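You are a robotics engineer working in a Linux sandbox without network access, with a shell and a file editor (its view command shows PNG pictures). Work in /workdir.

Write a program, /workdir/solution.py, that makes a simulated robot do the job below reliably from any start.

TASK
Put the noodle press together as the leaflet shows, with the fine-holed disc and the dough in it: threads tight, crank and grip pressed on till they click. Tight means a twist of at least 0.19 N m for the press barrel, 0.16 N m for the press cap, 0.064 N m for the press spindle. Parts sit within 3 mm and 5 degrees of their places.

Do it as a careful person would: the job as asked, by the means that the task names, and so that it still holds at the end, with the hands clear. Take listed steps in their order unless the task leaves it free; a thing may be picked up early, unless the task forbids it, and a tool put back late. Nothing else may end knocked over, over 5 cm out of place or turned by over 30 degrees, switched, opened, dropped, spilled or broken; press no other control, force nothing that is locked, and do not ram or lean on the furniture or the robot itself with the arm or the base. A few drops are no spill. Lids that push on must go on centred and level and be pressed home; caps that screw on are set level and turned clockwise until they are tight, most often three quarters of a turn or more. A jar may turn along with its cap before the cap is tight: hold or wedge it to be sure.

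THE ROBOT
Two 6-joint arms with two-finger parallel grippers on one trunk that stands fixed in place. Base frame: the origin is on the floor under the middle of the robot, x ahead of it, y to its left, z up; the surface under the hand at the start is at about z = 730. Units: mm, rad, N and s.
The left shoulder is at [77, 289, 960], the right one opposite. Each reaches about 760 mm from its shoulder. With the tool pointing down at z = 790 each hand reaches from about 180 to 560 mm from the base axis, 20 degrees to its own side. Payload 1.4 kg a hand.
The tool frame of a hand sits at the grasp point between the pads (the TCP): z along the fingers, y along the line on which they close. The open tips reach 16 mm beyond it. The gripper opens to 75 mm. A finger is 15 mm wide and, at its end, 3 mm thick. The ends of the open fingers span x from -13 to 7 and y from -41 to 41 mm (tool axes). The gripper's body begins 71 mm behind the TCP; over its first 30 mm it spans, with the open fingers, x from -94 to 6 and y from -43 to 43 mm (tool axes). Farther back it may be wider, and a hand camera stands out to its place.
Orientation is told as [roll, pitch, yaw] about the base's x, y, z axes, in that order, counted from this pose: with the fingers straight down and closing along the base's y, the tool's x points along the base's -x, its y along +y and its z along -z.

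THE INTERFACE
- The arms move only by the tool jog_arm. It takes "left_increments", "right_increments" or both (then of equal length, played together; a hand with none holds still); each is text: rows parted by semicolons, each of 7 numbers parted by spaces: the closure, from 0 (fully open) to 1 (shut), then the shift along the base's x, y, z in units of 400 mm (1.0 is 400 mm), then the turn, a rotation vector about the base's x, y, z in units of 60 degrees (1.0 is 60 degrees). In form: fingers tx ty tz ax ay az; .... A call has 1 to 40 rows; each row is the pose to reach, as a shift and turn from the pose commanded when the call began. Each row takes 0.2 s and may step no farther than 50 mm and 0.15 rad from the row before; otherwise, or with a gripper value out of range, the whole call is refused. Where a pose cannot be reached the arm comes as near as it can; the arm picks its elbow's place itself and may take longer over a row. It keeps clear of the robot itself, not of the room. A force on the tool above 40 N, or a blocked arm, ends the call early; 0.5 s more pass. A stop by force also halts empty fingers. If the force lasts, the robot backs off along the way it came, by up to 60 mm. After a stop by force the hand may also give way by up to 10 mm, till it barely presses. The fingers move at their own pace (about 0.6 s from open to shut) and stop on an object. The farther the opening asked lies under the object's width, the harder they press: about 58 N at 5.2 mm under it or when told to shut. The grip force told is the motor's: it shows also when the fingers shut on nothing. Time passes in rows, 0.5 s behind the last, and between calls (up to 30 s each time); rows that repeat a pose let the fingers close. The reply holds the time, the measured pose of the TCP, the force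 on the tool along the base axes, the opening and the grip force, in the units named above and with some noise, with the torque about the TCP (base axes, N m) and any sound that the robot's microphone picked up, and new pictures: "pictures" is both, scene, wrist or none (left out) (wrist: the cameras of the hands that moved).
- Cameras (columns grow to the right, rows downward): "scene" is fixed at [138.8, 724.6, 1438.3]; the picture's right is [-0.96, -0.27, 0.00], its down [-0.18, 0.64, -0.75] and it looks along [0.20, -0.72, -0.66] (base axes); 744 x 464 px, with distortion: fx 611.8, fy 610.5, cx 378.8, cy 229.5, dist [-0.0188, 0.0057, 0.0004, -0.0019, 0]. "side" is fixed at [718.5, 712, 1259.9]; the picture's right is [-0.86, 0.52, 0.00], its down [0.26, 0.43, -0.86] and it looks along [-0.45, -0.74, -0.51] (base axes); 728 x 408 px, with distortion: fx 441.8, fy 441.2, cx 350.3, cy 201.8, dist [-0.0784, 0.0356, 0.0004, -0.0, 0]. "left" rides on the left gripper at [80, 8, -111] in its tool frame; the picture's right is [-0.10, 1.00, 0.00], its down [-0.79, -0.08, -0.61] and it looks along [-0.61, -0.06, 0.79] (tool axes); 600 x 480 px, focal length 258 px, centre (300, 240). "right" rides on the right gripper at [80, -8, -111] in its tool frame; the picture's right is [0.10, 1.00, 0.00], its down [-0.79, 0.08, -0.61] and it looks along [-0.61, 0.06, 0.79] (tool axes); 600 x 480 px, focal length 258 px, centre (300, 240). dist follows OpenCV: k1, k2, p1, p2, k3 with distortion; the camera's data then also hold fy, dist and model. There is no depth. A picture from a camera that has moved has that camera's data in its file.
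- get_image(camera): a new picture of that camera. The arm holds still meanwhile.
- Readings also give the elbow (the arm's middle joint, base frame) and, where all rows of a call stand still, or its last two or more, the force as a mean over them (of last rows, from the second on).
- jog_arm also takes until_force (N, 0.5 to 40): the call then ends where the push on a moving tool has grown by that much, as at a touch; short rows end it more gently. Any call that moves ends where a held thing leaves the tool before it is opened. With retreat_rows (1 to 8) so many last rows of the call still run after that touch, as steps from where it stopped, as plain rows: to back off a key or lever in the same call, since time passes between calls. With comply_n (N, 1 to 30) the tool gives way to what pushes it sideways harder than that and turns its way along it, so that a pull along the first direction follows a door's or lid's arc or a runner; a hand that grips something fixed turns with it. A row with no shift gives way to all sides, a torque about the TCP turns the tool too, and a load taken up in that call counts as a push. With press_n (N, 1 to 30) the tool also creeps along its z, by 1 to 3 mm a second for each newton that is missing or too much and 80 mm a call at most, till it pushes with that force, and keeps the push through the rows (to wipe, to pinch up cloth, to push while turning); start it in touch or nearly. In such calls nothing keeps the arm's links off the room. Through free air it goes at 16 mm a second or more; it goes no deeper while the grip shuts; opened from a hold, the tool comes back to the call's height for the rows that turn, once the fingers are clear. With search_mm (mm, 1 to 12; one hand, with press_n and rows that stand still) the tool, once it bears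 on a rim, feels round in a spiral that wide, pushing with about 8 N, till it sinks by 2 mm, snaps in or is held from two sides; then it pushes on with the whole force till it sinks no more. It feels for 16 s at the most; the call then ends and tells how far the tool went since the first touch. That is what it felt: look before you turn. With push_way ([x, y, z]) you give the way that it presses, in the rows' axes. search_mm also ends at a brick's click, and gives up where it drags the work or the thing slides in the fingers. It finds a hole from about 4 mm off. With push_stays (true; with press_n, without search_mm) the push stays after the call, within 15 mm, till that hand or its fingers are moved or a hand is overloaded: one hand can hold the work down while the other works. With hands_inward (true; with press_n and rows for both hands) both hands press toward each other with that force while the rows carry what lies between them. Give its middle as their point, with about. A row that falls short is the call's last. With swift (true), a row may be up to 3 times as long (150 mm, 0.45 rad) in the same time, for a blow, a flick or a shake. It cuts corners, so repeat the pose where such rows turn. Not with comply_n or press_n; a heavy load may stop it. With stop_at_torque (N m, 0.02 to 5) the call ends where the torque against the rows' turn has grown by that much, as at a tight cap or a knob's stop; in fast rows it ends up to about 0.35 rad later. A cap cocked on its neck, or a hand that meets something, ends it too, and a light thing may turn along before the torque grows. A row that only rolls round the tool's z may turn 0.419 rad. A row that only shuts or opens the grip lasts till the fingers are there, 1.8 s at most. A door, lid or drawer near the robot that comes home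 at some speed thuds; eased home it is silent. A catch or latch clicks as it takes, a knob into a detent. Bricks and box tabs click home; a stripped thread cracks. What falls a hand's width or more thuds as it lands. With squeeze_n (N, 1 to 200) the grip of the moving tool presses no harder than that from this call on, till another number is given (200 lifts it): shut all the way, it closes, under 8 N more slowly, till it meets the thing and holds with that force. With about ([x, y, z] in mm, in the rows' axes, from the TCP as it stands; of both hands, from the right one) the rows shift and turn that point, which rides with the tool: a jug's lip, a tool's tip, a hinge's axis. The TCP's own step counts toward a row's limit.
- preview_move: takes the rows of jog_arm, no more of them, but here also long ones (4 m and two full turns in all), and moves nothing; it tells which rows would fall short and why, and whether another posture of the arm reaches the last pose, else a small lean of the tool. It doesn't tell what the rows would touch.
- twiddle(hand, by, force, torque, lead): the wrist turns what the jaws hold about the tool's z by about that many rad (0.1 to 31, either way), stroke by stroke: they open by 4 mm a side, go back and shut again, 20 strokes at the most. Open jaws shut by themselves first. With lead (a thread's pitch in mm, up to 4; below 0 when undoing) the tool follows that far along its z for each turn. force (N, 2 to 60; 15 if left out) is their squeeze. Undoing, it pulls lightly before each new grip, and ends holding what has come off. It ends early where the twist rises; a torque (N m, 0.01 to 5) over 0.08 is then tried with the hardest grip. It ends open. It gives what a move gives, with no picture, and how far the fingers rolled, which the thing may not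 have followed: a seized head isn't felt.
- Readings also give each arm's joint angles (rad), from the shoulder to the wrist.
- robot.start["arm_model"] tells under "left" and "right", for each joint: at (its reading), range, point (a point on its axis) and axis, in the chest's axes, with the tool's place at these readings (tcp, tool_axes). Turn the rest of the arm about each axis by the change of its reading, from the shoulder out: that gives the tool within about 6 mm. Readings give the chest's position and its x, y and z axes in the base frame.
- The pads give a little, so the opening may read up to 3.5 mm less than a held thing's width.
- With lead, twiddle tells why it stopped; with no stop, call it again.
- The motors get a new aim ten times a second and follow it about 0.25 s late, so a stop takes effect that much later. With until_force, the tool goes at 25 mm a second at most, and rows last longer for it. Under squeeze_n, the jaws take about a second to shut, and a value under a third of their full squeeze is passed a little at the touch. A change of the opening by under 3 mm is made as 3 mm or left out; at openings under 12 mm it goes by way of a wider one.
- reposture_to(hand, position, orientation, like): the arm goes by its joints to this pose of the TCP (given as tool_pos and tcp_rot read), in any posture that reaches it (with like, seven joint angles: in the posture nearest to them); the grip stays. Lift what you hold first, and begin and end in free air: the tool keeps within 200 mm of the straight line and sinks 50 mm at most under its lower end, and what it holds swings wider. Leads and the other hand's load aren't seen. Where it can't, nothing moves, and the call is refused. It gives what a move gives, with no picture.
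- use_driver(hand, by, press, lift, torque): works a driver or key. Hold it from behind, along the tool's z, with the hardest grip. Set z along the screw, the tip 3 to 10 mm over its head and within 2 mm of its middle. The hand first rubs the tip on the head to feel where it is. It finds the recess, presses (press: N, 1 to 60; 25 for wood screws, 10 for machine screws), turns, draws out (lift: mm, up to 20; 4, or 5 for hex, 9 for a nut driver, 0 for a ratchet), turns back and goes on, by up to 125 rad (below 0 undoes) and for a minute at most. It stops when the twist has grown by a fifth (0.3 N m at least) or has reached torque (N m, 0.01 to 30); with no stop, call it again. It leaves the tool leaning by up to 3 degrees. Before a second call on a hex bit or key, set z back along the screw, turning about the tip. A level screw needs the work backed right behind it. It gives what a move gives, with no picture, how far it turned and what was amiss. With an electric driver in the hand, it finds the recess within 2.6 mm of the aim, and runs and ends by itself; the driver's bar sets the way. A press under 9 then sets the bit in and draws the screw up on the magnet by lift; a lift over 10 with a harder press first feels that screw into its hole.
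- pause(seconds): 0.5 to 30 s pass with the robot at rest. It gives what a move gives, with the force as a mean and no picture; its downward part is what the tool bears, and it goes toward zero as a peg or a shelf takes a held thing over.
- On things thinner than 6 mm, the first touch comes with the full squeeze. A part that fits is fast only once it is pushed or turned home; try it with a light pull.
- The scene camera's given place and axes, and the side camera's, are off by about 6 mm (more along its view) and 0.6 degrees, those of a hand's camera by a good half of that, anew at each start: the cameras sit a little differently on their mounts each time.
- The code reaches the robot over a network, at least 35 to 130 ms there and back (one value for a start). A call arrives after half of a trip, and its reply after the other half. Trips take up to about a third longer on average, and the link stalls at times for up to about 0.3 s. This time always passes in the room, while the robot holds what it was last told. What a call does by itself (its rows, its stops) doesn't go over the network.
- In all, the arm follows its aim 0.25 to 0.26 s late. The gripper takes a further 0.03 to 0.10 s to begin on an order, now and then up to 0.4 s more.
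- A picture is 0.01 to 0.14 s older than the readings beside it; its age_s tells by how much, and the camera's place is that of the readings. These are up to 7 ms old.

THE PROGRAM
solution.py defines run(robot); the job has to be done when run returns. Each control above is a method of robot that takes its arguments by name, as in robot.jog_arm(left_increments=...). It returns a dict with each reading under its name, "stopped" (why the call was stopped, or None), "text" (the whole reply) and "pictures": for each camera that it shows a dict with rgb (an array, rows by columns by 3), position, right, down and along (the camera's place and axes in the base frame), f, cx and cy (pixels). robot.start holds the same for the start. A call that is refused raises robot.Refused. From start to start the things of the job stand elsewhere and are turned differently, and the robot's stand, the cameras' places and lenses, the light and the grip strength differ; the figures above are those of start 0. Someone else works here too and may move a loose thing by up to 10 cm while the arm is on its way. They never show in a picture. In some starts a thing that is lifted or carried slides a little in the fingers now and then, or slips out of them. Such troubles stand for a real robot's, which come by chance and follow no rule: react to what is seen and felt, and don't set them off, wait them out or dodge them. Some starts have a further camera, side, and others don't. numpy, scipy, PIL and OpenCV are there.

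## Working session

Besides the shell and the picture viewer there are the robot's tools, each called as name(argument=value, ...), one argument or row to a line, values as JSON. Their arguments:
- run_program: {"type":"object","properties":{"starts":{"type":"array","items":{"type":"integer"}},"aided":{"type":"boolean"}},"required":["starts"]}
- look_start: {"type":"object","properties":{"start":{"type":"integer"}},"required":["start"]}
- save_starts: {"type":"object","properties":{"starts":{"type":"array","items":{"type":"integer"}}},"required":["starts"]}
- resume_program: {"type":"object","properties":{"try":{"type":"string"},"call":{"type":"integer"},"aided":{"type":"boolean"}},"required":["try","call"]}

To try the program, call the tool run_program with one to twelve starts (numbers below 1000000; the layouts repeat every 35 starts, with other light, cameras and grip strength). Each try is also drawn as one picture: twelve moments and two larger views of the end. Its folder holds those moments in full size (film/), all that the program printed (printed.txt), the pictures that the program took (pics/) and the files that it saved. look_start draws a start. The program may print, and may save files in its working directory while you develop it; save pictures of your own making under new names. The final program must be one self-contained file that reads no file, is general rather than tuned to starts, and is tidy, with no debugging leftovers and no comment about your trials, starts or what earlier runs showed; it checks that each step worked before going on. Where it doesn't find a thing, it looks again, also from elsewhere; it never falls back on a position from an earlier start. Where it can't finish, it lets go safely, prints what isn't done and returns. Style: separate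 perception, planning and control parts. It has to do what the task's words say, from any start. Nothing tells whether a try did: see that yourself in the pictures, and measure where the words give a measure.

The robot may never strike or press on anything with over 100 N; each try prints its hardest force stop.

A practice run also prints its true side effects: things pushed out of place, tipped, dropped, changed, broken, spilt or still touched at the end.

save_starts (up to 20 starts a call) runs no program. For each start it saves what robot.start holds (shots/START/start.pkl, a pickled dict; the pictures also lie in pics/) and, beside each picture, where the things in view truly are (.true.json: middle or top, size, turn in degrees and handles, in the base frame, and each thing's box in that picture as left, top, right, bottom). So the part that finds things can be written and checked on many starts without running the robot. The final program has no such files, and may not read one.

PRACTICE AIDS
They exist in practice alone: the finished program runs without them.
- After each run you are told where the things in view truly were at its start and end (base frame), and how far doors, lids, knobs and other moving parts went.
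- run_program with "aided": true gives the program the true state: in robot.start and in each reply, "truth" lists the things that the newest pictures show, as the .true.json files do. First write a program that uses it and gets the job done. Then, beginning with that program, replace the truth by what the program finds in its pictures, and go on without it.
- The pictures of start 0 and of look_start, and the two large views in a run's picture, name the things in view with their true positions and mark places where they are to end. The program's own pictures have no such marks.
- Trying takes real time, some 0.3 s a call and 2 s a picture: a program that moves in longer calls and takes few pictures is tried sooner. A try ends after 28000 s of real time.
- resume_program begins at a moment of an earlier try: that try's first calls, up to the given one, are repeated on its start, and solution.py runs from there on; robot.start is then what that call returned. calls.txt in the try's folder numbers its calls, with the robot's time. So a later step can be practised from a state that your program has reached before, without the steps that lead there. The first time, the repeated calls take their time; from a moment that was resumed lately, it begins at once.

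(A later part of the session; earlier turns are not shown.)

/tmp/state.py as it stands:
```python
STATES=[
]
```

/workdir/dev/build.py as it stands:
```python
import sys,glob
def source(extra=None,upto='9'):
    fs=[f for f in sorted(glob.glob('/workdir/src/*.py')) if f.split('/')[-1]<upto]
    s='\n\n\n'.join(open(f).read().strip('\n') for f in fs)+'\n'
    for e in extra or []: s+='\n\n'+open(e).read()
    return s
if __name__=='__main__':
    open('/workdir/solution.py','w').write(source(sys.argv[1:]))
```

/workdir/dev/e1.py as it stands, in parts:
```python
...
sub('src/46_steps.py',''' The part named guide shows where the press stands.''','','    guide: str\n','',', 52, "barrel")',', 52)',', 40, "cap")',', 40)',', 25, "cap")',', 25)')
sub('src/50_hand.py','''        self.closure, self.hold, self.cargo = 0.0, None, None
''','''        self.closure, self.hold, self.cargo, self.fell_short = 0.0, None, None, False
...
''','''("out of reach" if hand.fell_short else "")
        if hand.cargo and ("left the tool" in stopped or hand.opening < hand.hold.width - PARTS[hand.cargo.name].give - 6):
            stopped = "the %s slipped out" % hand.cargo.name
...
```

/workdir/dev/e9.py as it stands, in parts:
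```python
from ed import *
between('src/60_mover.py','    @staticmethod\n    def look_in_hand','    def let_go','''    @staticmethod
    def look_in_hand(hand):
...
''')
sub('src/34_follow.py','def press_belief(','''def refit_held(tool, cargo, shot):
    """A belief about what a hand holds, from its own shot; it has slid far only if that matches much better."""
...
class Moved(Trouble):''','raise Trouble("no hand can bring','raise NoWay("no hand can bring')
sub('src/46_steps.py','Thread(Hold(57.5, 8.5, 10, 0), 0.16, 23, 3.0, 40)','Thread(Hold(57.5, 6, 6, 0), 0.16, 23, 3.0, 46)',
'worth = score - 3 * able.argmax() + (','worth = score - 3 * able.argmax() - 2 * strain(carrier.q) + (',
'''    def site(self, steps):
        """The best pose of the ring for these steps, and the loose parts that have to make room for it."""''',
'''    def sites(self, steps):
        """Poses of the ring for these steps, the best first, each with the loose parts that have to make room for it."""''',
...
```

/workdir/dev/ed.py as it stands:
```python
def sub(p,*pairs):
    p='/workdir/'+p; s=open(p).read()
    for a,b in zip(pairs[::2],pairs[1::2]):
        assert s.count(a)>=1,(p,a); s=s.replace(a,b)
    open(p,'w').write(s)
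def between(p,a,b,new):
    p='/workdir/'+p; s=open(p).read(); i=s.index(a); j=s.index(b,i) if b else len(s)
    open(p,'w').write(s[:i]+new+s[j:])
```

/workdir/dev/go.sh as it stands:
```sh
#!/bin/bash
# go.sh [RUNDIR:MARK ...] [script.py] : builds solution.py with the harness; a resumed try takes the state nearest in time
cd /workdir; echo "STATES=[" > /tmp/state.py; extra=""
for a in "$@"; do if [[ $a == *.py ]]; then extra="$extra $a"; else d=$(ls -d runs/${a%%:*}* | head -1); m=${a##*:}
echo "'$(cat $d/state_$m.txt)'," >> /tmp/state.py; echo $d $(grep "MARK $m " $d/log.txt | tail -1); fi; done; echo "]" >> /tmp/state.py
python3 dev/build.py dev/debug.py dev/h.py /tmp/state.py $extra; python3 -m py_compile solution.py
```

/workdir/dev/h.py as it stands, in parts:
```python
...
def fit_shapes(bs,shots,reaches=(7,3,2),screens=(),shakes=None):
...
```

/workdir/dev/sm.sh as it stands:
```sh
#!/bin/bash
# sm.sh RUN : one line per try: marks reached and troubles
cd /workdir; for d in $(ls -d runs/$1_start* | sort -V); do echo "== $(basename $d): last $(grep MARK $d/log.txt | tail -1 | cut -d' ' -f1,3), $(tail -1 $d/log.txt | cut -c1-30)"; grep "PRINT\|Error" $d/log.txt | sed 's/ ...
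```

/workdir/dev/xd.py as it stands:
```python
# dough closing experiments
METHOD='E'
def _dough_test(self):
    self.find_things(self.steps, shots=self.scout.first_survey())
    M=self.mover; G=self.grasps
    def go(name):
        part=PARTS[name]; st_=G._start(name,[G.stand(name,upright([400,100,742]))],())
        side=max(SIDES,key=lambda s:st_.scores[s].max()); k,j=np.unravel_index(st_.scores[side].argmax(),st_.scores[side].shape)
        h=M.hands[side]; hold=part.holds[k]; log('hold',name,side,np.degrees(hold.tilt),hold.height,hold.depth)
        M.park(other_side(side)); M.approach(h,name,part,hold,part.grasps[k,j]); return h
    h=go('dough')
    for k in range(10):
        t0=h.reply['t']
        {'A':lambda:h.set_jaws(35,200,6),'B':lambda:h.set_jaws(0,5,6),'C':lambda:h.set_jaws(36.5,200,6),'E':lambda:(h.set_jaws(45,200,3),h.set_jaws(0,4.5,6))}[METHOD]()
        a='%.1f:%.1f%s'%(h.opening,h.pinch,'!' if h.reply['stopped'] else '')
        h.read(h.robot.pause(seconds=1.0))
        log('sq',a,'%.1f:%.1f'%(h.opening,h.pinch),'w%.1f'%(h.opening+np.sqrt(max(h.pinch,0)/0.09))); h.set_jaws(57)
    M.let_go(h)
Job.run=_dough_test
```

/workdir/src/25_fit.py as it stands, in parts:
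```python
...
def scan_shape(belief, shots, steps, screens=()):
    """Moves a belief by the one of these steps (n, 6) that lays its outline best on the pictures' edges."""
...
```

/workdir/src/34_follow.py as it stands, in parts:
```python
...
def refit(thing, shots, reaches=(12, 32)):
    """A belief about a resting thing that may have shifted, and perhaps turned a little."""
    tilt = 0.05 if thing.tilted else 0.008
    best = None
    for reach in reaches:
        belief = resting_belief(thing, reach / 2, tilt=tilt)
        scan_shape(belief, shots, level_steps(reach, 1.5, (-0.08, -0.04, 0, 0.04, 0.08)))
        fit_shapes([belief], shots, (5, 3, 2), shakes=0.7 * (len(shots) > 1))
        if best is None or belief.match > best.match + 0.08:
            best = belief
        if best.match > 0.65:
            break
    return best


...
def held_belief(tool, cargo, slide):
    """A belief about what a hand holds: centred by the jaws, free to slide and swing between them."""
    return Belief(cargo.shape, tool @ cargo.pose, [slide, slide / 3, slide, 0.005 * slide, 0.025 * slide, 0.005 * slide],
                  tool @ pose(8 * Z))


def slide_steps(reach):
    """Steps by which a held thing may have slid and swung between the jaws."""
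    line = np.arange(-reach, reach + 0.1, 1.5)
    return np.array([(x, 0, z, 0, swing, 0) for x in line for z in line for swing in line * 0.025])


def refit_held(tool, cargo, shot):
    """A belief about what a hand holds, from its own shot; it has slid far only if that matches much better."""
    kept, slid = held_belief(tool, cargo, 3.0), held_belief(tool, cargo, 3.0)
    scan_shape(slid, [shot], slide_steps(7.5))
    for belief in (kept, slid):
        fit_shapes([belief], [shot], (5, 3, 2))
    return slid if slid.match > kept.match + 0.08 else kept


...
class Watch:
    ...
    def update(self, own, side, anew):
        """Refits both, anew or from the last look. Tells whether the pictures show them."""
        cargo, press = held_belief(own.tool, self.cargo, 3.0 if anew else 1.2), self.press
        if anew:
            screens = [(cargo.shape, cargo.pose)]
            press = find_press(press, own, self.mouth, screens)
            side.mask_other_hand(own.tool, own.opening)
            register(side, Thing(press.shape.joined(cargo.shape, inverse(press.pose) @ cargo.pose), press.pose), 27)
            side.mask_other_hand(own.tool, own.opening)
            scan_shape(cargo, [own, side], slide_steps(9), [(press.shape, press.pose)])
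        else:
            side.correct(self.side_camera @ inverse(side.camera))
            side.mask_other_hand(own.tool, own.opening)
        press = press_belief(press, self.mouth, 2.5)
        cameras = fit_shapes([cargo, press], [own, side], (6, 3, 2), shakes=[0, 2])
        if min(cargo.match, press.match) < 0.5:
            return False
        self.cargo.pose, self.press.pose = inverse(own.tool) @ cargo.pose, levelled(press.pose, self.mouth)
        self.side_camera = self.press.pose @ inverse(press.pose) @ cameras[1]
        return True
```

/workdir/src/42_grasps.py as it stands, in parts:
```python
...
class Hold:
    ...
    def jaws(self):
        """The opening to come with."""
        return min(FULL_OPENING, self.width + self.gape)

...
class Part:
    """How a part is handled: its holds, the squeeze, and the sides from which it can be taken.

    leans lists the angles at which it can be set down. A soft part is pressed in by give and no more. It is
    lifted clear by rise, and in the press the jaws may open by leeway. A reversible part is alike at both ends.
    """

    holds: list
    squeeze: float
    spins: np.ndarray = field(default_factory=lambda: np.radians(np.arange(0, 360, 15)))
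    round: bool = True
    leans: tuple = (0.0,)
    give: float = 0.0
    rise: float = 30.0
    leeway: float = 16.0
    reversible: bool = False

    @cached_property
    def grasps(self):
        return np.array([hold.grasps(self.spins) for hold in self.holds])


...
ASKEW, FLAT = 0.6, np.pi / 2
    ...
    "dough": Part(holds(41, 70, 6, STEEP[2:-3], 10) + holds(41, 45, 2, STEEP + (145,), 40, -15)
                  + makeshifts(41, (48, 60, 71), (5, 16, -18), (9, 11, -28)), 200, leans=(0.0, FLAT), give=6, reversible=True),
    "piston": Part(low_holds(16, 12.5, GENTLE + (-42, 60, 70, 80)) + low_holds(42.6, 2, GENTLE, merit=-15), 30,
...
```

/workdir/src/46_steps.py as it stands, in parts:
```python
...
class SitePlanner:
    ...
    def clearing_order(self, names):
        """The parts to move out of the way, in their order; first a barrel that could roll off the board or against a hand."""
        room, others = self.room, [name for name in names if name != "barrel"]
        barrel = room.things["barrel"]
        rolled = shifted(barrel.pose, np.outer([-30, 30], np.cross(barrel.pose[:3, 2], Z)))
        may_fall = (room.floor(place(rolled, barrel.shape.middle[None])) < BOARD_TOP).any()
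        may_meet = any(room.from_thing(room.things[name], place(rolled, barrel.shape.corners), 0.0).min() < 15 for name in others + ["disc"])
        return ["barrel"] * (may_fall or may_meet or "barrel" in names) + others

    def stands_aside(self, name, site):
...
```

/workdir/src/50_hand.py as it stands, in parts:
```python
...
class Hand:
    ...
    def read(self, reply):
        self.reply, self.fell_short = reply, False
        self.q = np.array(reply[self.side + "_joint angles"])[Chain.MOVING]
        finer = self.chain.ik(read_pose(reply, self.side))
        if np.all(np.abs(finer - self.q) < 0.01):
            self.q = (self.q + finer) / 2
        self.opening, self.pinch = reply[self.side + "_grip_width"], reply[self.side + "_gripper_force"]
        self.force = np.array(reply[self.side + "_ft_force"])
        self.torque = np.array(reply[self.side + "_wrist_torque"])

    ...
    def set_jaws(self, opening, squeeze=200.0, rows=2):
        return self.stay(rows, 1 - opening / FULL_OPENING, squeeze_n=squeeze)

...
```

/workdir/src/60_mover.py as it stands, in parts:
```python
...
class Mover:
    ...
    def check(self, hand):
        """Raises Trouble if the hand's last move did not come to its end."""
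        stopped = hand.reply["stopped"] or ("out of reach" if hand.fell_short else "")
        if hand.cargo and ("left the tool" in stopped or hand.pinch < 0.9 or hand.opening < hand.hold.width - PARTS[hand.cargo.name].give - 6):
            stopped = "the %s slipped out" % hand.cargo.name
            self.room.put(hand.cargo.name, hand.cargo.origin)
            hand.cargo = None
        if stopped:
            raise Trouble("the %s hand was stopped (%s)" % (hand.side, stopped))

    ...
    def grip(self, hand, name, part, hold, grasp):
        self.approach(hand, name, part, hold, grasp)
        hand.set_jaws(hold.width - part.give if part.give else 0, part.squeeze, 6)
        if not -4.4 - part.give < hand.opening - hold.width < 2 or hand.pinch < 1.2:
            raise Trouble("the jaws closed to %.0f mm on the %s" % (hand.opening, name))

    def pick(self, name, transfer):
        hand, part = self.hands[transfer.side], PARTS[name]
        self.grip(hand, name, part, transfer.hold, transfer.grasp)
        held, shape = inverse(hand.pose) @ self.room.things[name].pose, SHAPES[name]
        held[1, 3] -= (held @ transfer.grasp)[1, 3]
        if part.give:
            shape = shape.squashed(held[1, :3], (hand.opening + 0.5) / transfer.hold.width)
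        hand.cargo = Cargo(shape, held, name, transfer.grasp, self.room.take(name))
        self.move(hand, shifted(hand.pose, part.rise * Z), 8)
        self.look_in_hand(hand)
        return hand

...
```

```bash
cd /workdir && for d in runs/041_start*; do echo == $d; grep " sq\| hold" $d/log.txt | cut -d' ' -f3- | tr '\n' '|' | cut -c1-600; echo; done
```

```text
== runs/041_start0
dough left 20.0 70 6|34.8:3.7 34.8:3.0 w40.6|34.8:3.6 34.6:3.8 w41.1|34.4:3.6 34.4:3.9 w41.0|34.4:4.4 34.4:4.1 w41.1|33.2:5.5 33.2:5.2 w40.8|34.8:3.5 34.8:3.0 w40.6|34.8:3.7 34.8:3.6 w41.1|34.6:3.4 34.6:3.2 w40.6|33.2:5.5 33.2:5.2 w40.8|33.0:5.0 33.0:5.6 w40.9|

== runs/041_start1
dough left -20.0 70 6|34.9:3.2 34.9:4.1 w41.6|34.9:3.4 34.9:2.6 w40.3|33.8:4.7 33.8:4.9 w41.2|34.9:3.1 34.9:3.7 w41.3|34.9:3.8 34.9:2.9 w40.6|34.9:2.9 34.9:3.3 w41.0|34.9:3.6 34.9:3.2 w40.9|34.9:3.8 34.9:3.4 w41.0|34.9:3.0 34.9:3.3 w41.0|34.6:3.2 34.6:3.5 w40.8|

== runs/041_start101
dough left -55.0 70 6|35.1:3.2 35.1:3.2 w41.1|35.1:3.3 35.1:3.2 w41.1|34.8:3.9 34.8:3.2 w40.8|34.8:3.7 34.8:2.5 w40.1|34.8:3.3 34.8:3.1 w40.7|34.8:2.9 34.8:3.7 w41.2|32.1:7.6 32.1:7.2 w41.0|35.1:2.3 35.1:2.6 w40.5|33.9:4.3 33.9:4.6 w41.0|34.8:3.7 34.8:3.9 w41.4|

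== runs/041_start136
dough right -55.0 70 6|33.5:5.3 33.5:4.7 w40.7|32.8:5.9 32.8:6.5 w41.3|32.9:5.5 32.9:6.1 w41.1|32.9:5.4 32.9:6.1 w41.1|32.2:6.7 32.2:6.8 w40.9|33.1:5.4 33.1:4.9 w40.5|32.9:5.8 32.9:5.5 w40.7|32.9:5.4 32.9:5.2 w40.5|32.9:5.8 32.9:5.3 w40.6|33.8:5.3 33.8:5.4 w41.5|

== runs/041_start31
dough right -55.0 70 6|33.0:6.2 33.0:5.9 w41.1|33.0:5.6 33.0:5.7 w41.0|33.1:5.9 33.1:5.4 w40.8|33.1:5.9 33.1:6.2 w41.4|33.2:5.9 33.2:5.9 w41.3|33.2:6.0 33.2:5.5 w41.0|33.1:5.5 33.1:5.2 w40.7|33.8:5.1 33.8:4.5 w40.9|34.7:3.5 34.7:3.2 w40.7|34.8:3.8 34.8:3.6 w41.1|

== runs/041_start66
dough right -55.0 70 6|33.1:6.1 33.1:5.4 w40.8|33.1:5.3 33.1:5.6 w41.0|33.1:5.6 33.1:5.8 w41.1|33.4:5.4 33.4:5.4 w41.1|33.8:5.1 33.8:4.7 w41.0|34.8:3.8 34.8:3.4 w40.9|33.4:5.4 33.4:6.1 w41.6|33.4:6.5 33.4:6.0 w41.6|35.0:2.4 35.0:3.0 w40.8|33.6:5.0 33.6:4.9 w41.0|
```

```bash
cd /workdir/dev && python3 - <<'EOF'
from ed import *
sub('src/60_mover.py','''        hand.set_jaws(hold.width - part.give if part.give else 0, part.squeeze, 6)
        if not -4.4 - part.give < hand.opening - hold.width < 2 or hand.pinch < 1.2:
''','''        if part.give:
            hand.set_jaws(hold.width + 4, rows=3)
        hand.set_jaws(0, part.squeeze, 6)
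        if not -4.4 - part.give < hand.opening - hold.width < 2:
''','''"left the tool" in stopped or hand.pinch < 0.9 or hand.opening''','''"left the tool" in stopped or hand.opening''')
sub('src/50_hand.py','''        self.opening, self.pinch = reply[self.side + "_grip_width"], reply[self.side + "_gripper_force"]
''','''        self.opening = reply[self.side + "_grip_width"]
''')
sub('src/42_grasps.py','''(9, 11, -28)), 200, leans=(0.0, FLAT), give=6,''','''(9, 11, -28)), 4.5, leans=(0.0, FLAT), give=10,''',
'''A soft part is pressed in by give and no more. It is
    lifted clear by rise,''','''A soft part yields to the jaws by give at most. It is
    lifted clear by rise,''')
sub('src/34_follow.py','''def slide_steps(reach):
    """Steps by which a held thing may have slid and swung between the jaws."""
    line = np.arange(-reach, reach + 0.1, 1.5)
    return np.array([(x, 0, z, 0, swing, 0) for x in line for z in line for swing in line * 0.025])
''','''def slide_steps(reach, swing):
    """Steps by which a held thing may have slid and swung between the jaws."""
    line = np.arange(-reach, reach + 0.1, 1.5)
    return np.array([(x, 0, z, 0, angle, 0) for x in line for z in line for angle in np.linspace(-swing, swing, 2 * int(swing / 0.037) + 1)])
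''','''    kept, slid = held_belief(tool, cargo, 3.0), held_belief(tool, cargo, 3.0)
    scan_shape(slid, [shot], slide_steps(7.5))
    for belief in (kept, slid):
        fit_shapes([belief], [shot], (5, 3, 2))
    return slid if slid.match > kept.match + 0.08 else kept
''','''    best = None
    for slide, reach, swing in ((3.0, 0, 0), (3.0, 7.5, 0.19), (6.0, 6, 0.6)):
        belief = held_belief(tool, cargo, slide)
        scan_shape(belief, [shot], slide_steps(reach, swing))
        fit_shapes([belief], [shot], (5, 3, 2))
        if best is None or belief.match > best.match + 0.027 * slide:
            best = belief
        if reach and best.match > 0.7:
            break
    return best
''','slide_steps(9)','slide_steps(9, 0.23)')
EOF
sed -i 's/h\.pinch/h.reply[h.side+"_gripper_force"]/g' xd.py; cd .. && dev/go.sh && cat dev/dry.py | head -30; (cd dev; OMP_NUM_THREADS=1 timeout 550 python3 dry.py 1 23 24 31 2 2>&1 | cut -c1-200 | tail -30 > /tmp/a.txt & OMP_NUM_THREADS=1 timeout 550 python3 dry.py 1 11 0 10 32 2>&1 | cut -c1-200 | tail -30; wait; cat /tmp/a.txt)
```

```text
# dry run of all planning on surveyed layouts: dry.py seed layouts...
from lib import *
def setup(s,seed):
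    cal,D=survey(s); cal.shift_ranges(); F=found(s); rng=np.random.default_rng(seed*100+s)
    discs=[f for f in F if f.name=='disc']; fine=min(discs,key=lambda f:np.linalg.norm(f.middle-D['C']['fine-holed disc']))
    things={}
    for k,f in enumerate(F):
        if f.name=='barrel' and knurl_lead(f.pose,nearest_shots(f,cal.shots,4))<0: f.pose=end_for_end(f)
        if f.name=='dough' and f.pose[2,2]<-0.1: f.pose=end_for_end(f)
        things[f.name if f.name!='disc' or f is fine else 'spare disc %d'%k]=f
    cal.shots=[]
    if seed:
        B=cal.board_pose; cal.board=cal.board+rng.normal(0,[8,10,0.02])*(1 if seed<10 else 2); M=cal.board_pose@inverse(B)
        for t in things.values(): t.pose=M@t.pose
    job=Job.__new__(Job); job.room=room=Room(cal); job.grasps=GraspPlanner(room); room.postures=dict(job.grasps.parked); room.things=things
    job.sites=SitePlanner(room,job.grasps); job.steps,job.site=list(STEPS),None
    return job,rng
class DryMover(Mover):
    def __init__(s,job,rng): s.room,s.planner,s.rng,s.log=job.room,job.grasps,rng,[]; s.hands={k:None for k in SIDES}
    def park(s,*a): pass
    def pick(s,name,t):
        class H: pass
        h=H(); h.side=t.side; h.opening=t.hold.width
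        h.cargo=Cargo(SHAPES[name],inverse(t.grasp),name,t.grasp,s.room.take(name))
        s.log.append('%s:%s%d/%d/%d'%(name[:3],t.side[0],round(np.degrees(t.hold.tilt)),t.hold.height,t.hold.depth) if name in LOOSE else name[:3]+t.side[0]); return h
    def set_down(s,h,thing,release):
        thing.pose=shifted(thing.pose,s.rng.normal(0,[3,3,0])); s.room.put(h.cargo.name,thing)
class DryFitter(Fitter):
    def set_on(s,step):
        ends=s.sites.end_stands(step,s.ring.pose,s.places)
1 11 45s ok | bar:r100/78/0 disl rinr bar:r70/95/3 bar:l35/78/0 dou:l-80/60/5 dou:l55/70/6 pis:l30/21/10 cap:r0/8/10 spir crar gri:l-45/19/10 gri:r35/19/10
1 0 28s ok | disr rinr bar:r-70/95/3 bar:l35/78/0 dou:l35/70/6 pis:l30/21/10 cap:r-15/10/10 spir crar gri:r-55/19/10
1 10 43s ok | bar:r70/78/0 pis:l0/18/10 disr rinr bar:r35/78/0 dou:r35/70/6 pis:l30/21/10 cap:r0/8/10 spir crar crar gri:r100/19/10 gri:r55/19/10
1 32 10s CRASH disc: TypeError("can't multiply sequence by non-int of type 'numpy.bool'") | 
1 23 11s CRASH disc: TypeError("can't multiply sequence by non-int of type 'numpy.bool'") | 
1 24 34s ok | bar:r70/78/0 rinr disr bar:r35/78/0 dou:r35/70/6 pis:l48/21/10 cap:r0/8/10 spir crar gri:r-90/19/12 gri:r55/19/10
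1 31 11s CRASH disc: TypeError("can't multiply sequence by non-int of type 'numpy.bool'") | 
1 2 52s ok | cap:r0/8/10 disr rinr bar:r-45/95/3 bar:r35/78/0 dou:l-70/48/5 dou:l55/70/6 pis:l48/21/10 cap:r0/8/10 spir crar gri:r100/19/10 gri:r55/19/10
```

```bash
cd /workdir/dev && python3 - <<'EOF'
from ed import *
sub('src/46_steps.py','''        return ["barrel"] * (may_fall or may_meet or "barrel" in names) + others
''','''        return ["barrel"] + others if may_fall or may_meet or "barrel" in names else others
''')
EOF
(OMP_NUM_THREADS=1 timeout 570 python3 dry.py 1 23 31 32 1 3 4 5 6 7 8 9 12 13 14 2>&1 | cut -c1-200 | tail -30 > /tmp/a.txt & OMP_NUM_THREADS=1 timeout 570 python3 dry.py 1 15 16 17 18 19 20 25 26 27 28 29 30 33 34 2>&1 | cut -c1-200 | tail -30; wait; cat /tmp/a.txt)
```

```text
1 15 32s ok | disr rinr bar:r-35/95/3 dou:r35/70/6 pis:l48/21/10 cap:r0/8/10 spir crar gri:r85/19/10 gri:r55/19/10
1 16 24s ok | disl rinr bar:r-45/78/0 bar:r35/78/0 dou:r20/70/6 pis:r0/18/10 cap:l48/11/10 spir crar gri:r55/19/10
1 17 43s ok | bar:r85/78/0 rinr disl bar:r70/78/0 bar:l35/78/0 dou:r20/70/6 pis:l20/20/10 cap:r0/8/10 spir crar gri:r-85/19/10 gri:r55/19/10
1 18 52s ok | bar:l130/78/0 rinr disl bar:l100/78/0 bar:l55/78/0 bar:l35/78/0 dou:l20/70/6 pis:l20/20/10 cap:r0/8/10 spir crar gri:l-45/19/10 gri:r35/19/10
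1 19 37s ok | rinr disl bar:r-35/95/3 dou:r20/70/6 pis:l0/18/10 cap:r0/8/10 spir crar gri:r85/19/10 gri:r55/19/10
1 20 26s ok | disl rinr bar:l55/78/0 bar:r35/78/0 dou:r45/70/6 pis:r0/18/10 cap:r0/8/10 spir crar gri:r-35/19/10
1 25 34s ok | bar:r-45/78/0 rinr disr bar:r35/78/0 dou:r45/70/6 pis:r30/21/10 cap:r0/8/10 spir crar gri:r-45/19/10
1 26 37s ok | disl rinr bar:r-35/95/3 dou:l35/70/6 pis:r0/18/10 cap:l30/11/10 spir crar gri:l-40/19/12 gri:r35/19/10
1 27 47s ok | rinr disr bar:r130/78/0 bar:l55/78/0 bar:r35/78/0 dou:l-55/70/6 dou:r35/70/6 pis:l48/21/10 cap:r48/11/10 spir crar crar gri:r-130/9/12 gri:r55/19/10
1 28 52s ok | bar:r90/50/5 bar:r55/78/0 disr rinr bar:r35/78/0 pis:r0/18/10 dou:r55/70/6 pis:r0/18/10 cap:r0/8/10 spir crar gri:r100/19/10 gri:r55/19/10
1 29 37s ok | rinr disr bar:r85/78/0 bar:r55/78/0 bar:l35/78/0 dou:l35/70/6 pis:r0/18/10 cap:r20/10/10 spir crar gri:r-55/19/10
1 30 35s ok | dou:l0/70/6 disl rinr bar:r-45/78/0 bar:l35/78/0 dou:l20/70/6 pis:l10/19/10 cap:r0/8/10 spir crar gri:l55/19/10 gri:r45/19/10
1 33 38s ok | disr rinr bar:r-70/78/0 bar:l35/78/0 dou:r35/70/6 pis:l30/21/10 cap:r0/8/10 spir crar gri:r85/19/10 gri:r55/19/10
1 34 36s ok | disl rinr bar:r70/78/0 bar:l35/78/0 dou:l35/70/6 pis:l30/21/10 cap:r0/8/10 spir crar gri:r55/19/10
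1 23 60s ok | bar:r55/95/3 pis:r0/18/10 rinr disl bar:r35/78/0 dou:l-70/70/6 pis:r0/18/10 cap:r0/8/10 spir crar gri:r-85/19/10 gri:r55/19/10
1 31 48s ok | bar:r60/50/5 bar:l35/78/0 rinr disl bar:l35/78/0 dou:r-45/70/6 pis:r0/18/10 cap:r0/8/10 spir crar gri:r90/17/9 gri:r55/19/10
1 32 44s ok | bar:r90/50/9 bar:r55/78/0 disl rinr bar:l35/78/0 dou:r35/70/6 pis:l60/21/10 cap:r0/8/10 spir crar gri:r55/19/10
1 1 28s ok | rinr disl bar:r55/95/3 bar:l35/78/0 dou:r-20/70/6 pis:l10/19/10 cap:r0/8/10 spir crar gri:r55/19/10
1 3 48s ok | bar:r130/50/5 bar:r55/78/0 disl rinr bar:r35/78/0 dou:r55/70/6 pis:r-42/23/10 cap:r0/8/10 spir crar crar gri:l-45/19/10 gri:r35/19/10
1 4 34s ok | bar:r70/78/0 disr rinr bar:r35/78/0 dou:l45/70/6 pis:l40/21/10 cap:r0/8/10 spir crar gri:r55/19/10
1 5 34s ok | bar:r55/78/0 rinr disl bar:r35/78/0 dou:r20/70/6 pis:l40/21/10 cap:l40/11/10 spir crar gri:r-45/19/10
1 6 47s ok | disl rinr bar:r100/78/0 bar:r45/78/0 bar:l35/78/0 dou:r20/70/6 pis:l40/21/10 cap:r0/8/10 spir crar gri:r-85/19/10 gri:r55/19/10 gri:r35/19/10
1 7 34s ok | disr rinr bar:r-45/78/0 bar:r35/78/0 dou:l55/70/6 pis:r40/21/10 cap:r0/8/10 spir crar gri:r100/19/10 gri:r55/19/10
1 8 53s ok | disl rinr bar:r55/78/0 bar:l35/78/0 cap:l0/8/10 dou:r20/70/6 pis:l60/21/10 cap:l30/11/10 spir crar gri:r-60/9/12 gri:r55/19/10
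1 9 46s ok | bar:r100/50/5 bar:r55/78/0 rinr disl bar:r35/78/0 dou:l35/70/6 pis:r0/18/10 cap:r0/8/10 spir crar gri:l-45/19/10 gri:r35/19/10
1 12 42s ok | disl rinr bar:r130/78/0 bar:r70/78/0 bar:r35/78/0 dou:r20/70/6 pis:r40/21/10 cap:r0/8/10 spir crar gri:r55/19/10
1 13 25s ok | rinr disl bar:r-45/78/0 bar:r35/78/0 dou:r45/70/6 pis:l40/21/10 cap:r0/8/10 spir crar gri:r55/19/10
```

```bash
cd /workdir && dev/go.sh
```

```text
(no output)
```

run_program(
  starts=[350,351,355,356,357,362,366,367,373,381],
  aided=true,
)

```text
start 350: the program ran to its end; ended at 1249 s after 775 calls; force stops 0; side effects: pr cap is still touched; picture: runs/042_start350/film.png
truly, at the start (base frame, mm): fine-holed disc middle [279.0, 185.0, 753.0], turned -90.0 degrees; dough roll middle [495.0, 226.0, 783.0], turned -161.0 degrees; press piston middle [384.0, 268.0, 754.0], turned 86.0 degrees; press barrel middle [290.0, 0.0, 767.0], turned 54.0 degrees; press cap middle [209.0, -92.0, 757.0], turned 25.0 degrees; press spindle middle [459.0, -360.0, 801.0], turned -90.0 degrees; press crank middle [349.0, -365.0, 764.0], turned -90.0 degrees; wooden crank grip middle [472.0, -31.0, 753.0], turned 129.0 degrees; star disc middle [279.0, 100.0, 753.0], turned -90.0 degrees; ribbon disc middle [279.0, 270.0, 753.0], turned -90.0 degrees; blue parts board middle [369.0, -70.0, 753.0], turned -90.0 degrees; press ring middle [409.0, -40.0, 751.0], turned -90.0 degrees; noodle press leaflet middle [701.0, 155.0, 863.0], turned -88.0 degrees
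truly, at the end (base frame, mm): fine-holed disc middle [279.0, -248.0, 747.0], turned -150.0 degrees; dough roll middle [280.0, -247.0, 789.0], turned 144.0 degrees; press piston middle [279.0, -247.0, 842.0], turned 32.0 degrees; press barrel middle [279.0, -247.0, 804.0], turned -108.0 degrees; press cap middle [280.0, -246.0, 895.0], turned -26.0 degrees; press spindle middle [459.0, -360.0, 801.0], turned -90.0 degrees; press crank middle [349.0, -365.0, 764.0], turned -90.0 degrees; wooden crank grip middle [472.0, -31.0, 753.0], turned 129.0 degrees; press ring middle [300.0, -202.0, 751.0], turned -115.0 degrees; blue parts board middle [369.0, -70.0, 753.0], turned -90.0 degrees; star disc middle [279.0, 100.0, 753.0], turned -90.0 degrees; ribbon disc middle [279.0, 270.0, 753.0], turned -90.0 degrees
Trouble with the piston: the left hand was stopped (the piston slipped out).
Trouble with the piston: the left hand was stopped (the piston slipped out).
Trouble with the cap: the cap does not go in.
Trouble with the cap: the cap does not go in.
Trouble with the cap: the cap does not go in.
Trouble with the cap: the cap does not go in.

start 351: the program ran to its end; ended at 1255 s after 670 calls; force stops 0; side effects: none; picture: runs/042_start351/film.png
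truly, at the start (base frame, mm): fine-holed disc middle [279.0, 235.0, 753.0], turned -90.0 degrees; dough roll middle [197.0, 95.0, 783.0], turned -145.0 degrees; press piston middle [399.0, 243.0, 754.0], turned -41.0 degrees; press barrel middle [515.0, -24.0, 767.0], turned 135.0 degrees; press cap middle [284.0, -328.0, 757.0], turned 1.0 degrees; press spindle middle [459.0, -310.0, 801.0], turned -90.0 degrees; press crank middle [349.0, -315.0, 764.0], turned -90.0 degrees; wooden crank grip middle [302.0, -206.0, 753.0], turned 166.0 degrees; star disc middle [279.0, 150.0, 753.0], turned -90.0 degrees; press ring middle [409.0, 10.0, 751.0], turned -90.0 degrees; blue parts board middle [369.0, -20.0, 753.0], turned -90.0 degrees; ribbon disc middle [279.0, 320.0, 753.0], turned -90.0 degrees; noodle press leaflet middle [707.0, 141.0, 863.0], turned -80.0 degrees
truly, at the end (base frame, mm): fine-holed disc middle [247.0, -128.0, 747.0], turned -71.0 degrees; dough roll middle [246.0, -129.0, 789.0], turned 35.0 degrees; press piston middle [246.0, -128.0, 842.0], turned -105.0 degrees; press barrel middle [246.0, -128.0, 804.0], turned 155.0 degrees; press cap middle [246.0, -128.0, 864.0], turned -143.0 degrees; press spindle middle [246.0, -128.0, 916.0], turned -64.0 degrees; press crank middle [224.0, -140.0, 978.0], turned -153.0 degrees; wooden crank grip middle [200.0, -152.0, 990.0], turned -171.0 degrees; ribbon disc middle [279.0, 319.0, 753.0], turned -90.0 degrees; star disc middle [279.0, 149.0, 753.0], turned -90.0 degrees; press ring middle [263.0, -81.0, 751.0], turned -110.0 degrees
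The noodle press is put together.

start 355: the program ran to its end; ended at 1057 s after 598 calls; force stops 0; side effects: none; picture: runs/042_start355/film.png
truly, at the start (base frame, mm): fine-holed disc middle [379.0, 235.0, 753.0], turned -90.0 degrees; dough roll middle [331.0, 52.0, 783.0], turned -142.0 degrees; press piston middle [472.0, 228.0, 754.0], turned -20.0 degrees; press barrel middle [291.0, -251.0, 767.0], turned 9.0 degrees; press cap middle [611.0, 23.0, 757.0], turned -90.0 degrees; press spindle middle [559.0, -310.0, 801.0], turned -90.0 degrees; press crank middle [449.0, -315.0, 764.0], turned -90.0 degrees; wooden crank grip middle [587.0, -212.0, 753.0], turned 50.0 degrees; star disc middle [379.0, 150.0, 753.0], turned -90.0 degrees; ribbon disc middle [379.0, 320.0, 753.0], turned -90.0 degrees; press ring middle [509.0, 10.0, 751.0], turned -90.0 degrees; blue parts board middle [469.0, -20.0, 753.0], turned -90.0 degrees
truly, at the end (base frame, mm): fine-holed disc middle [464.0, -427.0, 747.0], turned -67.0 degrees; dough roll middle [462.0, -427.0, 789.0], turned -132.0 degrees; press piston middle [463.0, -426.0, 842.0], turned -52.0 degrees; press barrel middle [464.0, -426.0, 804.0], turned 128.0 degrees; press cap middle [464.0, -426.0, 871.0], turned -96.0 degrees; press spindle middle [559.0, -310.0, 801.0], turned -90.0 degrees; press crank middle [449.0, -315.0, 764.0], turned -90.0 degrees; wooden crank grip middle [587.0, -212.0, 753.0], turned 50.0 degrees; ribbon disc middle [379.0, 320.0, 753.0], turned -90.0 degrees; press ring middle [441.0, -382.0, 751.0], turned -63.0 degrees; star disc middle [379.0, 150.0, 753.0], turned -90.0 degrees
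Trouble with the dough: the press is not where it was.
Trouble with the cap: the right hand was stopped (the cap slipped out).
Trouble with the cap: the left hand cannot take hold of the press.
Trouble with the cap: the left hand cannot take hold of the press.
Trouble with the cap: the left hand cannot take hold of the press.
Trouble with the cap: the left hand cannot take hold of the press.

start 356: the program ran to its end; ended at 1203 s after 605 calls; force stops 0; side effects: none; picture: runs/042_start356/film.png
truly, at the start (base frame, mm): fine-holed disc middle [329.0, 285.0, 753.0], turned -90.0 degrees; dough roll middle [355.0, 107.0, 783.0], turned -84.0 degrees; press piston middle [563.0, 45.0, 754.0], turned -104.0 degrees; press barrel middle [337.0, -326.0, 767.0], turned 58.0 degrees; press cap middle [301.0, -26.0, 757.0], turned 152.0 degrees; press spindle middle [509.0, -260.0, 801.0], turned -90.0 degrees; press crank middle [399.0, -265.0, 764.0], turned -90.0 degrees; wooden crank grip middle [355.0, -190.0, 753.0], turned 57.0 degrees; star disc middle [329.0, 200.0, 753.0], turned -90.0 degrees; press ring middle [459.0, 60.0, 751.0], turned -90.0 degrees; blue parts board middle [419.0, 30.0, 753.0], turned -90.0 degrees; ribbon disc middle [329.0, 370.0, 753.0], turned -90.0 degrees
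truly, at the end (base frame, mm): fine-holed disc middle [275.0, -219.0, 747.0], turned -47.0 degrees; dough roll middle [274.0, -218.0, 789.0], turned -124.0 degrees; press piston middle [275.0, -218.0, 842.0], turned -128.0 degrees; press barrel middle [276.0, -218.0, 804.0], turned -29.0 degrees; press cap middle [276.0, -218.0, 864.0], turned -66.0 degrees; press spindle middle [276.0, -218.0, 916.0], turned -76.0 degrees; press crank middle [251.0, -224.0, 978.0], turned -167.0 degrees; wooden crank grip middle [225.0, -231.0, 990.0], turned -111.0 degrees; ribbon disc middle [329.0, 370.0, 753.0], turned -90.0 degrees; star disc middle [329.0, 200.0, 753.0], turned -90.0 degrees; press ring middle [301.0, -175.0, 751.0], turned -121.0 degrees
The noodle press is put together.

start 357: the program ran to its end; ended at 1306 s after 807 calls; force stops 0; side effects: none; picture: runs/042_start357/film.png
truly, at the start (base frame, mm): fine-holed disc middle [379.0, 185.0, 753.0], turned -90.0 degrees; dough roll middle [614.0, 143.0, 783.0], turned -81.0 degrees; press piston middle [484.0, 119.0, 754.0], turned -19.0 degrees; press barrel middle [608.0, -181.0, 767.0], turned -168.0 degrees; press cap middle [382.0, -74.0, 757.0], turned -48.0 degrees; press spindle middle [559.0, -360.0, 801.0], turned -90.0 degrees; press crank middle [449.0, -365.0, 764.0], turned -90.0 degrees; wooden crank grip middle [504.0, -437.0, 753.0], turned 147.0 degrees; star disc middle [379.0, 100.0, 753.0], turned -90.0 degrees; blue parts board middle [469.0, -70.0, 753.0], turned -90.0 degrees; ribbon disc middle [379.0, 270.0, 753.0], turned -90.0 degrees; press ring middle [509.0, -40.0, 751.0], turned -90.0 degrees
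truly, at the end (base frame, mm): fine-holed disc middle [333.0, -244.0, 747.0], turned -103.0 degrees; dough roll middle [334.0, -244.0, 789.0], turned -120.0 degrees; press piston middle [333.0, -245.0, 842.0], turned -25.0 degrees; press barrel middle [333.0, -244.0, 804.0], turned 136.0 degrees; press cap middle [333.0, -244.0, 864.0], turned 125.0 degrees; press spindle middle [640.0, -360.0, 749.0], turned -87.0 degrees; press crank middle [449.0, -366.0, 764.0], turned -90.0 degrees; wooden crank grip middle [504.0, -437.0, 753.0], turned 147.0 degrees; ribbon disc middle [379.0, 270.0, 753.0], turned -90.0 degrees; press ring middle [324.0, -195.0, 751.0], turned -79.0 degrees; star disc middle [379.0, 100.0, 753.0], turned -90.0 degrees
Trouble with the spindle: the spindle cannot be brought over its place.
Trouble with the spindle: no hand can bring the spindle to its place.
Trouble with the spindle: no hand can bring the spindle to its place.
Trouble with the spindle: no hand can bring the spindle to its place.
Trouble with the spindle: no hand can bring the spindle to its place.
Trouble with the spindle: no hand can bring the spindle to its place.
Giving up: the spindle could not be put on. Not done: spindle, crank, grip.

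start 362: the program ran to its end; ended at 1473 s after 765 calls; force stops 0; side effects: none; picture: runs/042_start362/film.png
truly, at the start (base frame, mm): fine-holed disc middle [379.0, 185.0, 753.0], turned -90.0 degrees; dough roll middle [425.0, -84.0, 783.0], turned -127.0 degrees; press piston middle [496.0, 119.0, 754.0], turned -76.0 degrees; press barrel middle [615.0, -269.0, 767.0], turned 145.0 degrees; press cap middle [341.0, -11.0, 757.0], turned 82.0 degrees; press spindle middle [559.0, -360.0, 801.0], turned -90.0 degrees; press crank middle [449.0, -365.0, 764.0], turned -90.0 degrees; wooden crank grip middle [506.0, -305.0, 753.0], turned -99.0 degrees; star disc middle [379.0, 100.0, 753.0], turned -90.0 degrees; ribbon disc middle [379.0, 270.0, 753.0], turned -90.0 degrees; press ring middle [509.0, -40.0, 751.0], turned -90.0 degrees; blue parts board middle [469.0, -70.0, 753.0], turned -90.0 degrees
truly, at the end (base frame, mm): fine-holed disc middle [344.0, -229.0, 747.0], turned -129.0 degrees; dough roll middle [347.0, -230.0, 789.0], turned -150.0 degrees; press piston middle [345.0, -230.0, 842.0], turned -111.0 degrees; press barrel middle [345.0, -230.0, 804.0], turned 45.0 degrees; press cap middle [345.0, -230.0, 864.0], turned -179.0 degrees; press spindle middle [345.0, -230.0, 916.0], turned -76.0 degrees; press crank middle [321.0, -237.0, 978.0], turned -163.0 degrees; wooden crank grip middle [296.0, -245.0, 990.0], turned -140.0 degrees; ribbon disc middle [379.0, 270.0, 753.0], turned -90.0 degrees; press ring middle [359.0, -181.0, 751.0], turned -106.0 degrees; star disc middle [379.0, 100.0, 753.0], turned -90.0 degrees
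Trouble with the cap: the right hand was stopped (the cap slipped out).
Trouble with the cap: the left hand was stopped (the cap slipped out).
The noodle press is put together.

start 366: the program ran to its end; ended at 661 s after 349 calls; force stops 0; side effects: none; picture: runs/042_start366/film.png
truly, at the start (base frame, mm): fine-holed disc middle [379.0, 235.0, 753.0], turned -90.0 degrees; dough roll middle [397.0, -33.0, 783.0], turned -15.0 degrees; press piston middle [302.0, 48.0, 754.0], turned -33.0 degrees; press barrel middle [514.0, -399.0, 767.0], turned 114.0 degrees; press cap middle [648.0, 24.0, 757.0], turned 105.0 degrees; press spindle middle [559.0, -310.0, 801.0], turned -90.0 degrees; press crank middle [449.0, -315.0, 764.0], turned -90.0 degrees; wooden crank grip middle [357.0, -319.0, 753.0], turned 111.0 degrees; star disc middle [379.0, 150.0, 753.0], turned -90.0 degrees; ribbon disc middle [379.0, 320.0, 753.0], turned -90.0 degrees; press ring middle [509.0, 10.0, 751.0], turned -90.0 degrees; blue parts board middle [469.0, -20.0, 753.0], turned -90.0 degrees
truly, at the end (base frame, mm): fine-holed disc middle [325.0, -205.0, 747.0], turned -115.0 degrees; dough roll middle [466.0, 151.0, 783.0], turned 16.0 degrees; press piston middle [302.0, 48.0, 754.0], turned -33.0 degrees; press barrel middle [404.0, 11.0, 797.0], turned -98.0 degrees; press cap middle [648.0, 24.0, 757.0], turned 105.0 degrees; press spindle middle [559.0, -310.0, 801.0], turned -90.0 degrees; press crank middle [449.0, -315.0, 764.0], turned -90.0 degrees; wooden crank grip middle [357.0, -319.0, 753.0], turned 111.0 degrees; ribbon disc middle [379.0, 320.0, 753.0], turned -90.0 degrees; star disc middle [379.0, 150.0, 753.0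], turned -90.0 degrees; press ring middle [341.0, -157.0, 751.0], turned -108.0 degrees
Trouble with the barrel: the left hand was stopped (the barrel slipped out).
Trouble with the barrel: 'disc'.
Trouble with the barrel: 'disc'.
Trouble with the barrel: 'disc'.
Trouble with the barrel: 'disc'.
Trouble with the barrel: 'disc'.
Giving up: the barrel could not be put on. Not done: barrel, dough, piston, cap, spindle, crank, grip.

start 367: the program ran to its end; ended at 1222 s after 621 calls; force stops 0; side effects: none; picture: runs/042_start367/film.png
truly, at the start (base frame, mm): fine-holed disc middle [279.0, 185.0, 753.0], turned -90.0 degrees; dough roll middle [500.0, -171.0, 783.0], turned -14.0 degrees; press piston middle [523.0, 70.0, 754.0], turned -87.0 degrees; press barrel middle [311.0, -31.0, 767.0], turned 140.0 degrees; press cap middle [285.0, -436.0, 757.0], turned -42.0 degrees; press spindle middle [459.0, -360.0, 801.0], turned -90.0 degrees; press crank middle [349.0, -365.0, 764.0], turned -90.0 degrees; wooden crank grip middle [368.0, -276.0, 753.0], turned -49.0 degrees; star disc middle [279.0, 100.0, 753.0], turned -90.0 degrees; press ring middle [409.0, -40.0, 751.0], turned -90.0 degrees; blue parts board middle [369.0, -70.0, 753.0], turned -90.0 degrees; ribbon disc middle [279.0, 270.0, 753.0], turned -90.0 degrees
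truly, at the end (base frame, mm): fine-holed disc middle [288.0, -129.0, 747.0], turned -32.0 degrees; dough roll middle [287.0, -130.0, 789.0], turned -15.0 degrees; press piston middle [288.0, -129.0, 842.0], turned -84.0 degrees; press barrel middle [288.0, -129.0, 804.0], turned 17.0 degrees; press cap middle [288.0, -129.0, 864.0], turned -153.0 degrees; press spindle middle [288.0, -129.0, 916.0], turned -46.0 degrees; press crank middle [270.0, -147.0, 978.0], turned -135.0 degrees; wooden crank grip middle [251.0, -166.0, 990.0], turned -112.0 degrees; ribbon disc middle [279.0, 270.0, 753.0], turned -90.0 degrees; press ring middle [303.0, -82.0, 751.0], turned -108.0 degrees; star disc middle [279.0, 100.0, 753.0], turned -90.0 degrees; blue parts board middle [369.0, -70.0, 753.0], turned -90.0 degrees
The noodle press is put together.

start 373: the program ran to its end; ended at 1328 s after 690 calls; force stops 0; side effects: none; picture: runs/042_start373/film.png
truly, at the start (base frame, mm): fine-holed disc middle [329.0, 185.0, 753.0], turned -90.0 degrees; dough roll middle [638.0, 85.0, 760.0], turned 172.0 degrees; press piston middle [335.0, -70.0, 754.0], turned -42.0 degrees; press barrel middle [242.0, -200.0, 767.0], turned 8.0 degrees; press cap middle [498.0, -171.0, 757.0], turned -105.0 degrees; press spindle middle [509.0, -360.0, 801.0], turned -90.0 degrees; press crank middle [399.0, -365.0, 764.0], turned -90.0 degrees; wooden crank grip middle [301.0, -219.0, 753.0], turned -21.0 degrees; star disc middle [329.0, 100.0, 753.0], turned -90.0 degrees; ribbon disc middle [329.0, 270.0, 753.0], turned -90.0 degrees; press ring middle [459.0, -40.0, 751.0], turned -90.0 degrees; blue parts board middle [419.0, -70.0, 753.0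], turned -90.0 degrees
truly, at the end (base frame, mm): fine-holed disc middle [330.0, -130.0, 747.0], turned 124.0 degrees; dough roll middle [329.0, -130.0, 789.0], turned 51.0 degrees; press piston middle [330.0, -130.0, 842.0], turned -57.0 degrees; press barrel middle [330.0, -130.0, 804.0], turned 30.0 degrees; press cap middle [330.0, -130.0, 864.0], turned 122.0 degrees; press spindle middle [330.0, -130.0, 916.0], turned -61.0 degrees; press crank middle [307.0, -141.0, 978.0], turned -152.0 degrees; wooden crank grip middle [284.0, -154.0, 990.0], turned -114.0 degrees; ribbon disc middle [329.0, 270.0, 753.0], turned -90.0 degrees; star disc middle [329.0, 100.0, 753.0], turned -90.0 degrees; press ring middle [343.0, -81.0, 751.0], turned -105.0 degrees; blue parts board middle [419.0, -70.0, 753.0], turned -90.0 degrees
Trouble with the grip: the grip is not where it was.
The noodle press is put together.

start 381: the program ran to its end; ended at 1223 s after 628 calls; force stops 0; side effects: none; picture: runs/042_start381/film.png
truly, at the start (base frame, mm): fine-holed disc middle [329.0, 135.0, 753.0], turned -90.0 degrees; dough roll middle [639.0, -14.0, 753.0], turned -112.0 degrees; press piston middle [364.0, -105.0, 754.0], turned 104.0 degrees; press barrel middle [592.0, -420.0, 767.0], turned 166.0 degrees; press cap middle [461.0, -306.0, 757.0], turned -143.0 degrees; press spindle middle [509.0, -410.0, 801.0], turned -90.0 degrees; press crank middle [399.0, -415.0, 764.0], turned -90.0 degrees; wooden crank grip middle [523.0, -447.0, 753.0], turned 175.0 degrees; star disc middle [329.0, 50.0, 753.0], turned -90.0 degrees; blue parts board middle [419.0, -120.0, 753.0], turned -90.0 degrees; press ring middle [459.0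, -90.0, 751.0], turned -90.0 degrees; ribbon disc middle [329.0, 220.0, 753.0], turned -90.0 degrees
truly, at the end (base frame, mm): fine-holed disc middle [302.0, -192.0, 747.0], turned 118.0 degrees; dough roll middle [303.0, -190.0, 789.0], turned -127.0 degrees; press piston middle [303.0, -190.0, 842.0], turned 134.0 degrees; press barrel middle [303.0, -191.0, 804.0], turned 44.0 degrees; press cap middle [303.0, -191.0, 864.0], turned 58.0 degrees; press spindle middle [303.0, -191.0, 916.0], turned -49.0 degrees; press crank middle [282.0, -206.0, 978.0], turned -143.0 degrees; wooden crank grip middle [261.0, -222.0, 990.0], turned -94.0 degrees; ribbon disc middle [329.0, 220.0, 753.0], turned -90.0 degrees; press ring middle [305.0, -141.0, 751.0], turned -93.0 degrees; blue parts board middle [419.0, -120.0, 753.0], turned -90.0 degrees; star disc middle [329.0, 50.0, 753.0], turned -90.0 degrees
The noodle press is put together.
```

```bash
cd /workdir && dev/sm.sh 042
```

```text
== 042_start350: last 771 cap_over, 775 END wall 2272
227 piston: the left hand was stopped (the piston slipped out).
280 piston: the left hand was stopped (the piston slipped out).
426 cap: the cap does not go in.
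539 cap: the cap does not go in.
650 cap: the cap does not go in.
775 cap: the cap does not go in.
== 042_start351: last 644 tighten, 670 END wall 2607
670 The noodle press is put together.
== 042_start355: last 598 cap_on, 598 END wall 1835
250 dough: the press is not where it was.
403 cap: the right hand was stopped (the cap slipped out).
451 cap: the left hand cannot take hold of the press.
500 cap: the left hand cannot take hold of the press.
549 cap: the left hand cannot take hold of the press.
598 cap: the left hand cannot take hold of the press.
== 042_start356: last 582 tighten, 605 END wall 2397
605 The noodle press is put together.
== 042_start357: last 534 spindle_over, 807 END wall 2567
578 spindle: the spindle cannot be brought over its place.
630 spindle: no hand can bring the spindle to its place.
674 spindle: no hand can bring the spindle to its place.
718 spindle: no hand can bring the spindle to its place.
761 spindle: no hand can bring the spindle to its place.
805 spindle: no hand can bring the spindle to its place.
805 Giving up: the spindle could not be put on. Not done: spindle, crank, grip.
== 042_start362: last 742 tighten, 765 END wall 2620
352 cap: the right hand was stopped (the cap slipped out).
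407 cap: the left hand was stopped (the cap slipped out).
765 The noodle press is put together.
== 042_start366: last 101 barrel, 349 END wall 1011
124 barrel: the left hand was stopped (the barrel slipped out).
KeyError: 'disc'
171 barrel: 'disc'.
KeyError: 'disc'
215 barrel: 'disc'.
KeyError: 'disc'
259 barrel: 'disc'.
KeyError: 'disc'
303 barrel: 'disc'.
KeyError: 'disc'
347 barrel: 'disc'.
347 Giving up: the barrel could not be put on. Not done: barrel, dough, piston, cap, spindle, crank, grip.
== 042_start367: last 596 tighten, 621 END wall 2439
621 The noodle press is put together.
== 042_start373: last 665 tighten, 690 END wall 2543
566 grip: the grip is not where it was.
690 The noodle press is put together.
== 042_start381: last 603 tighten, 628 END wall 2554
628 The noodle press is put together.
```

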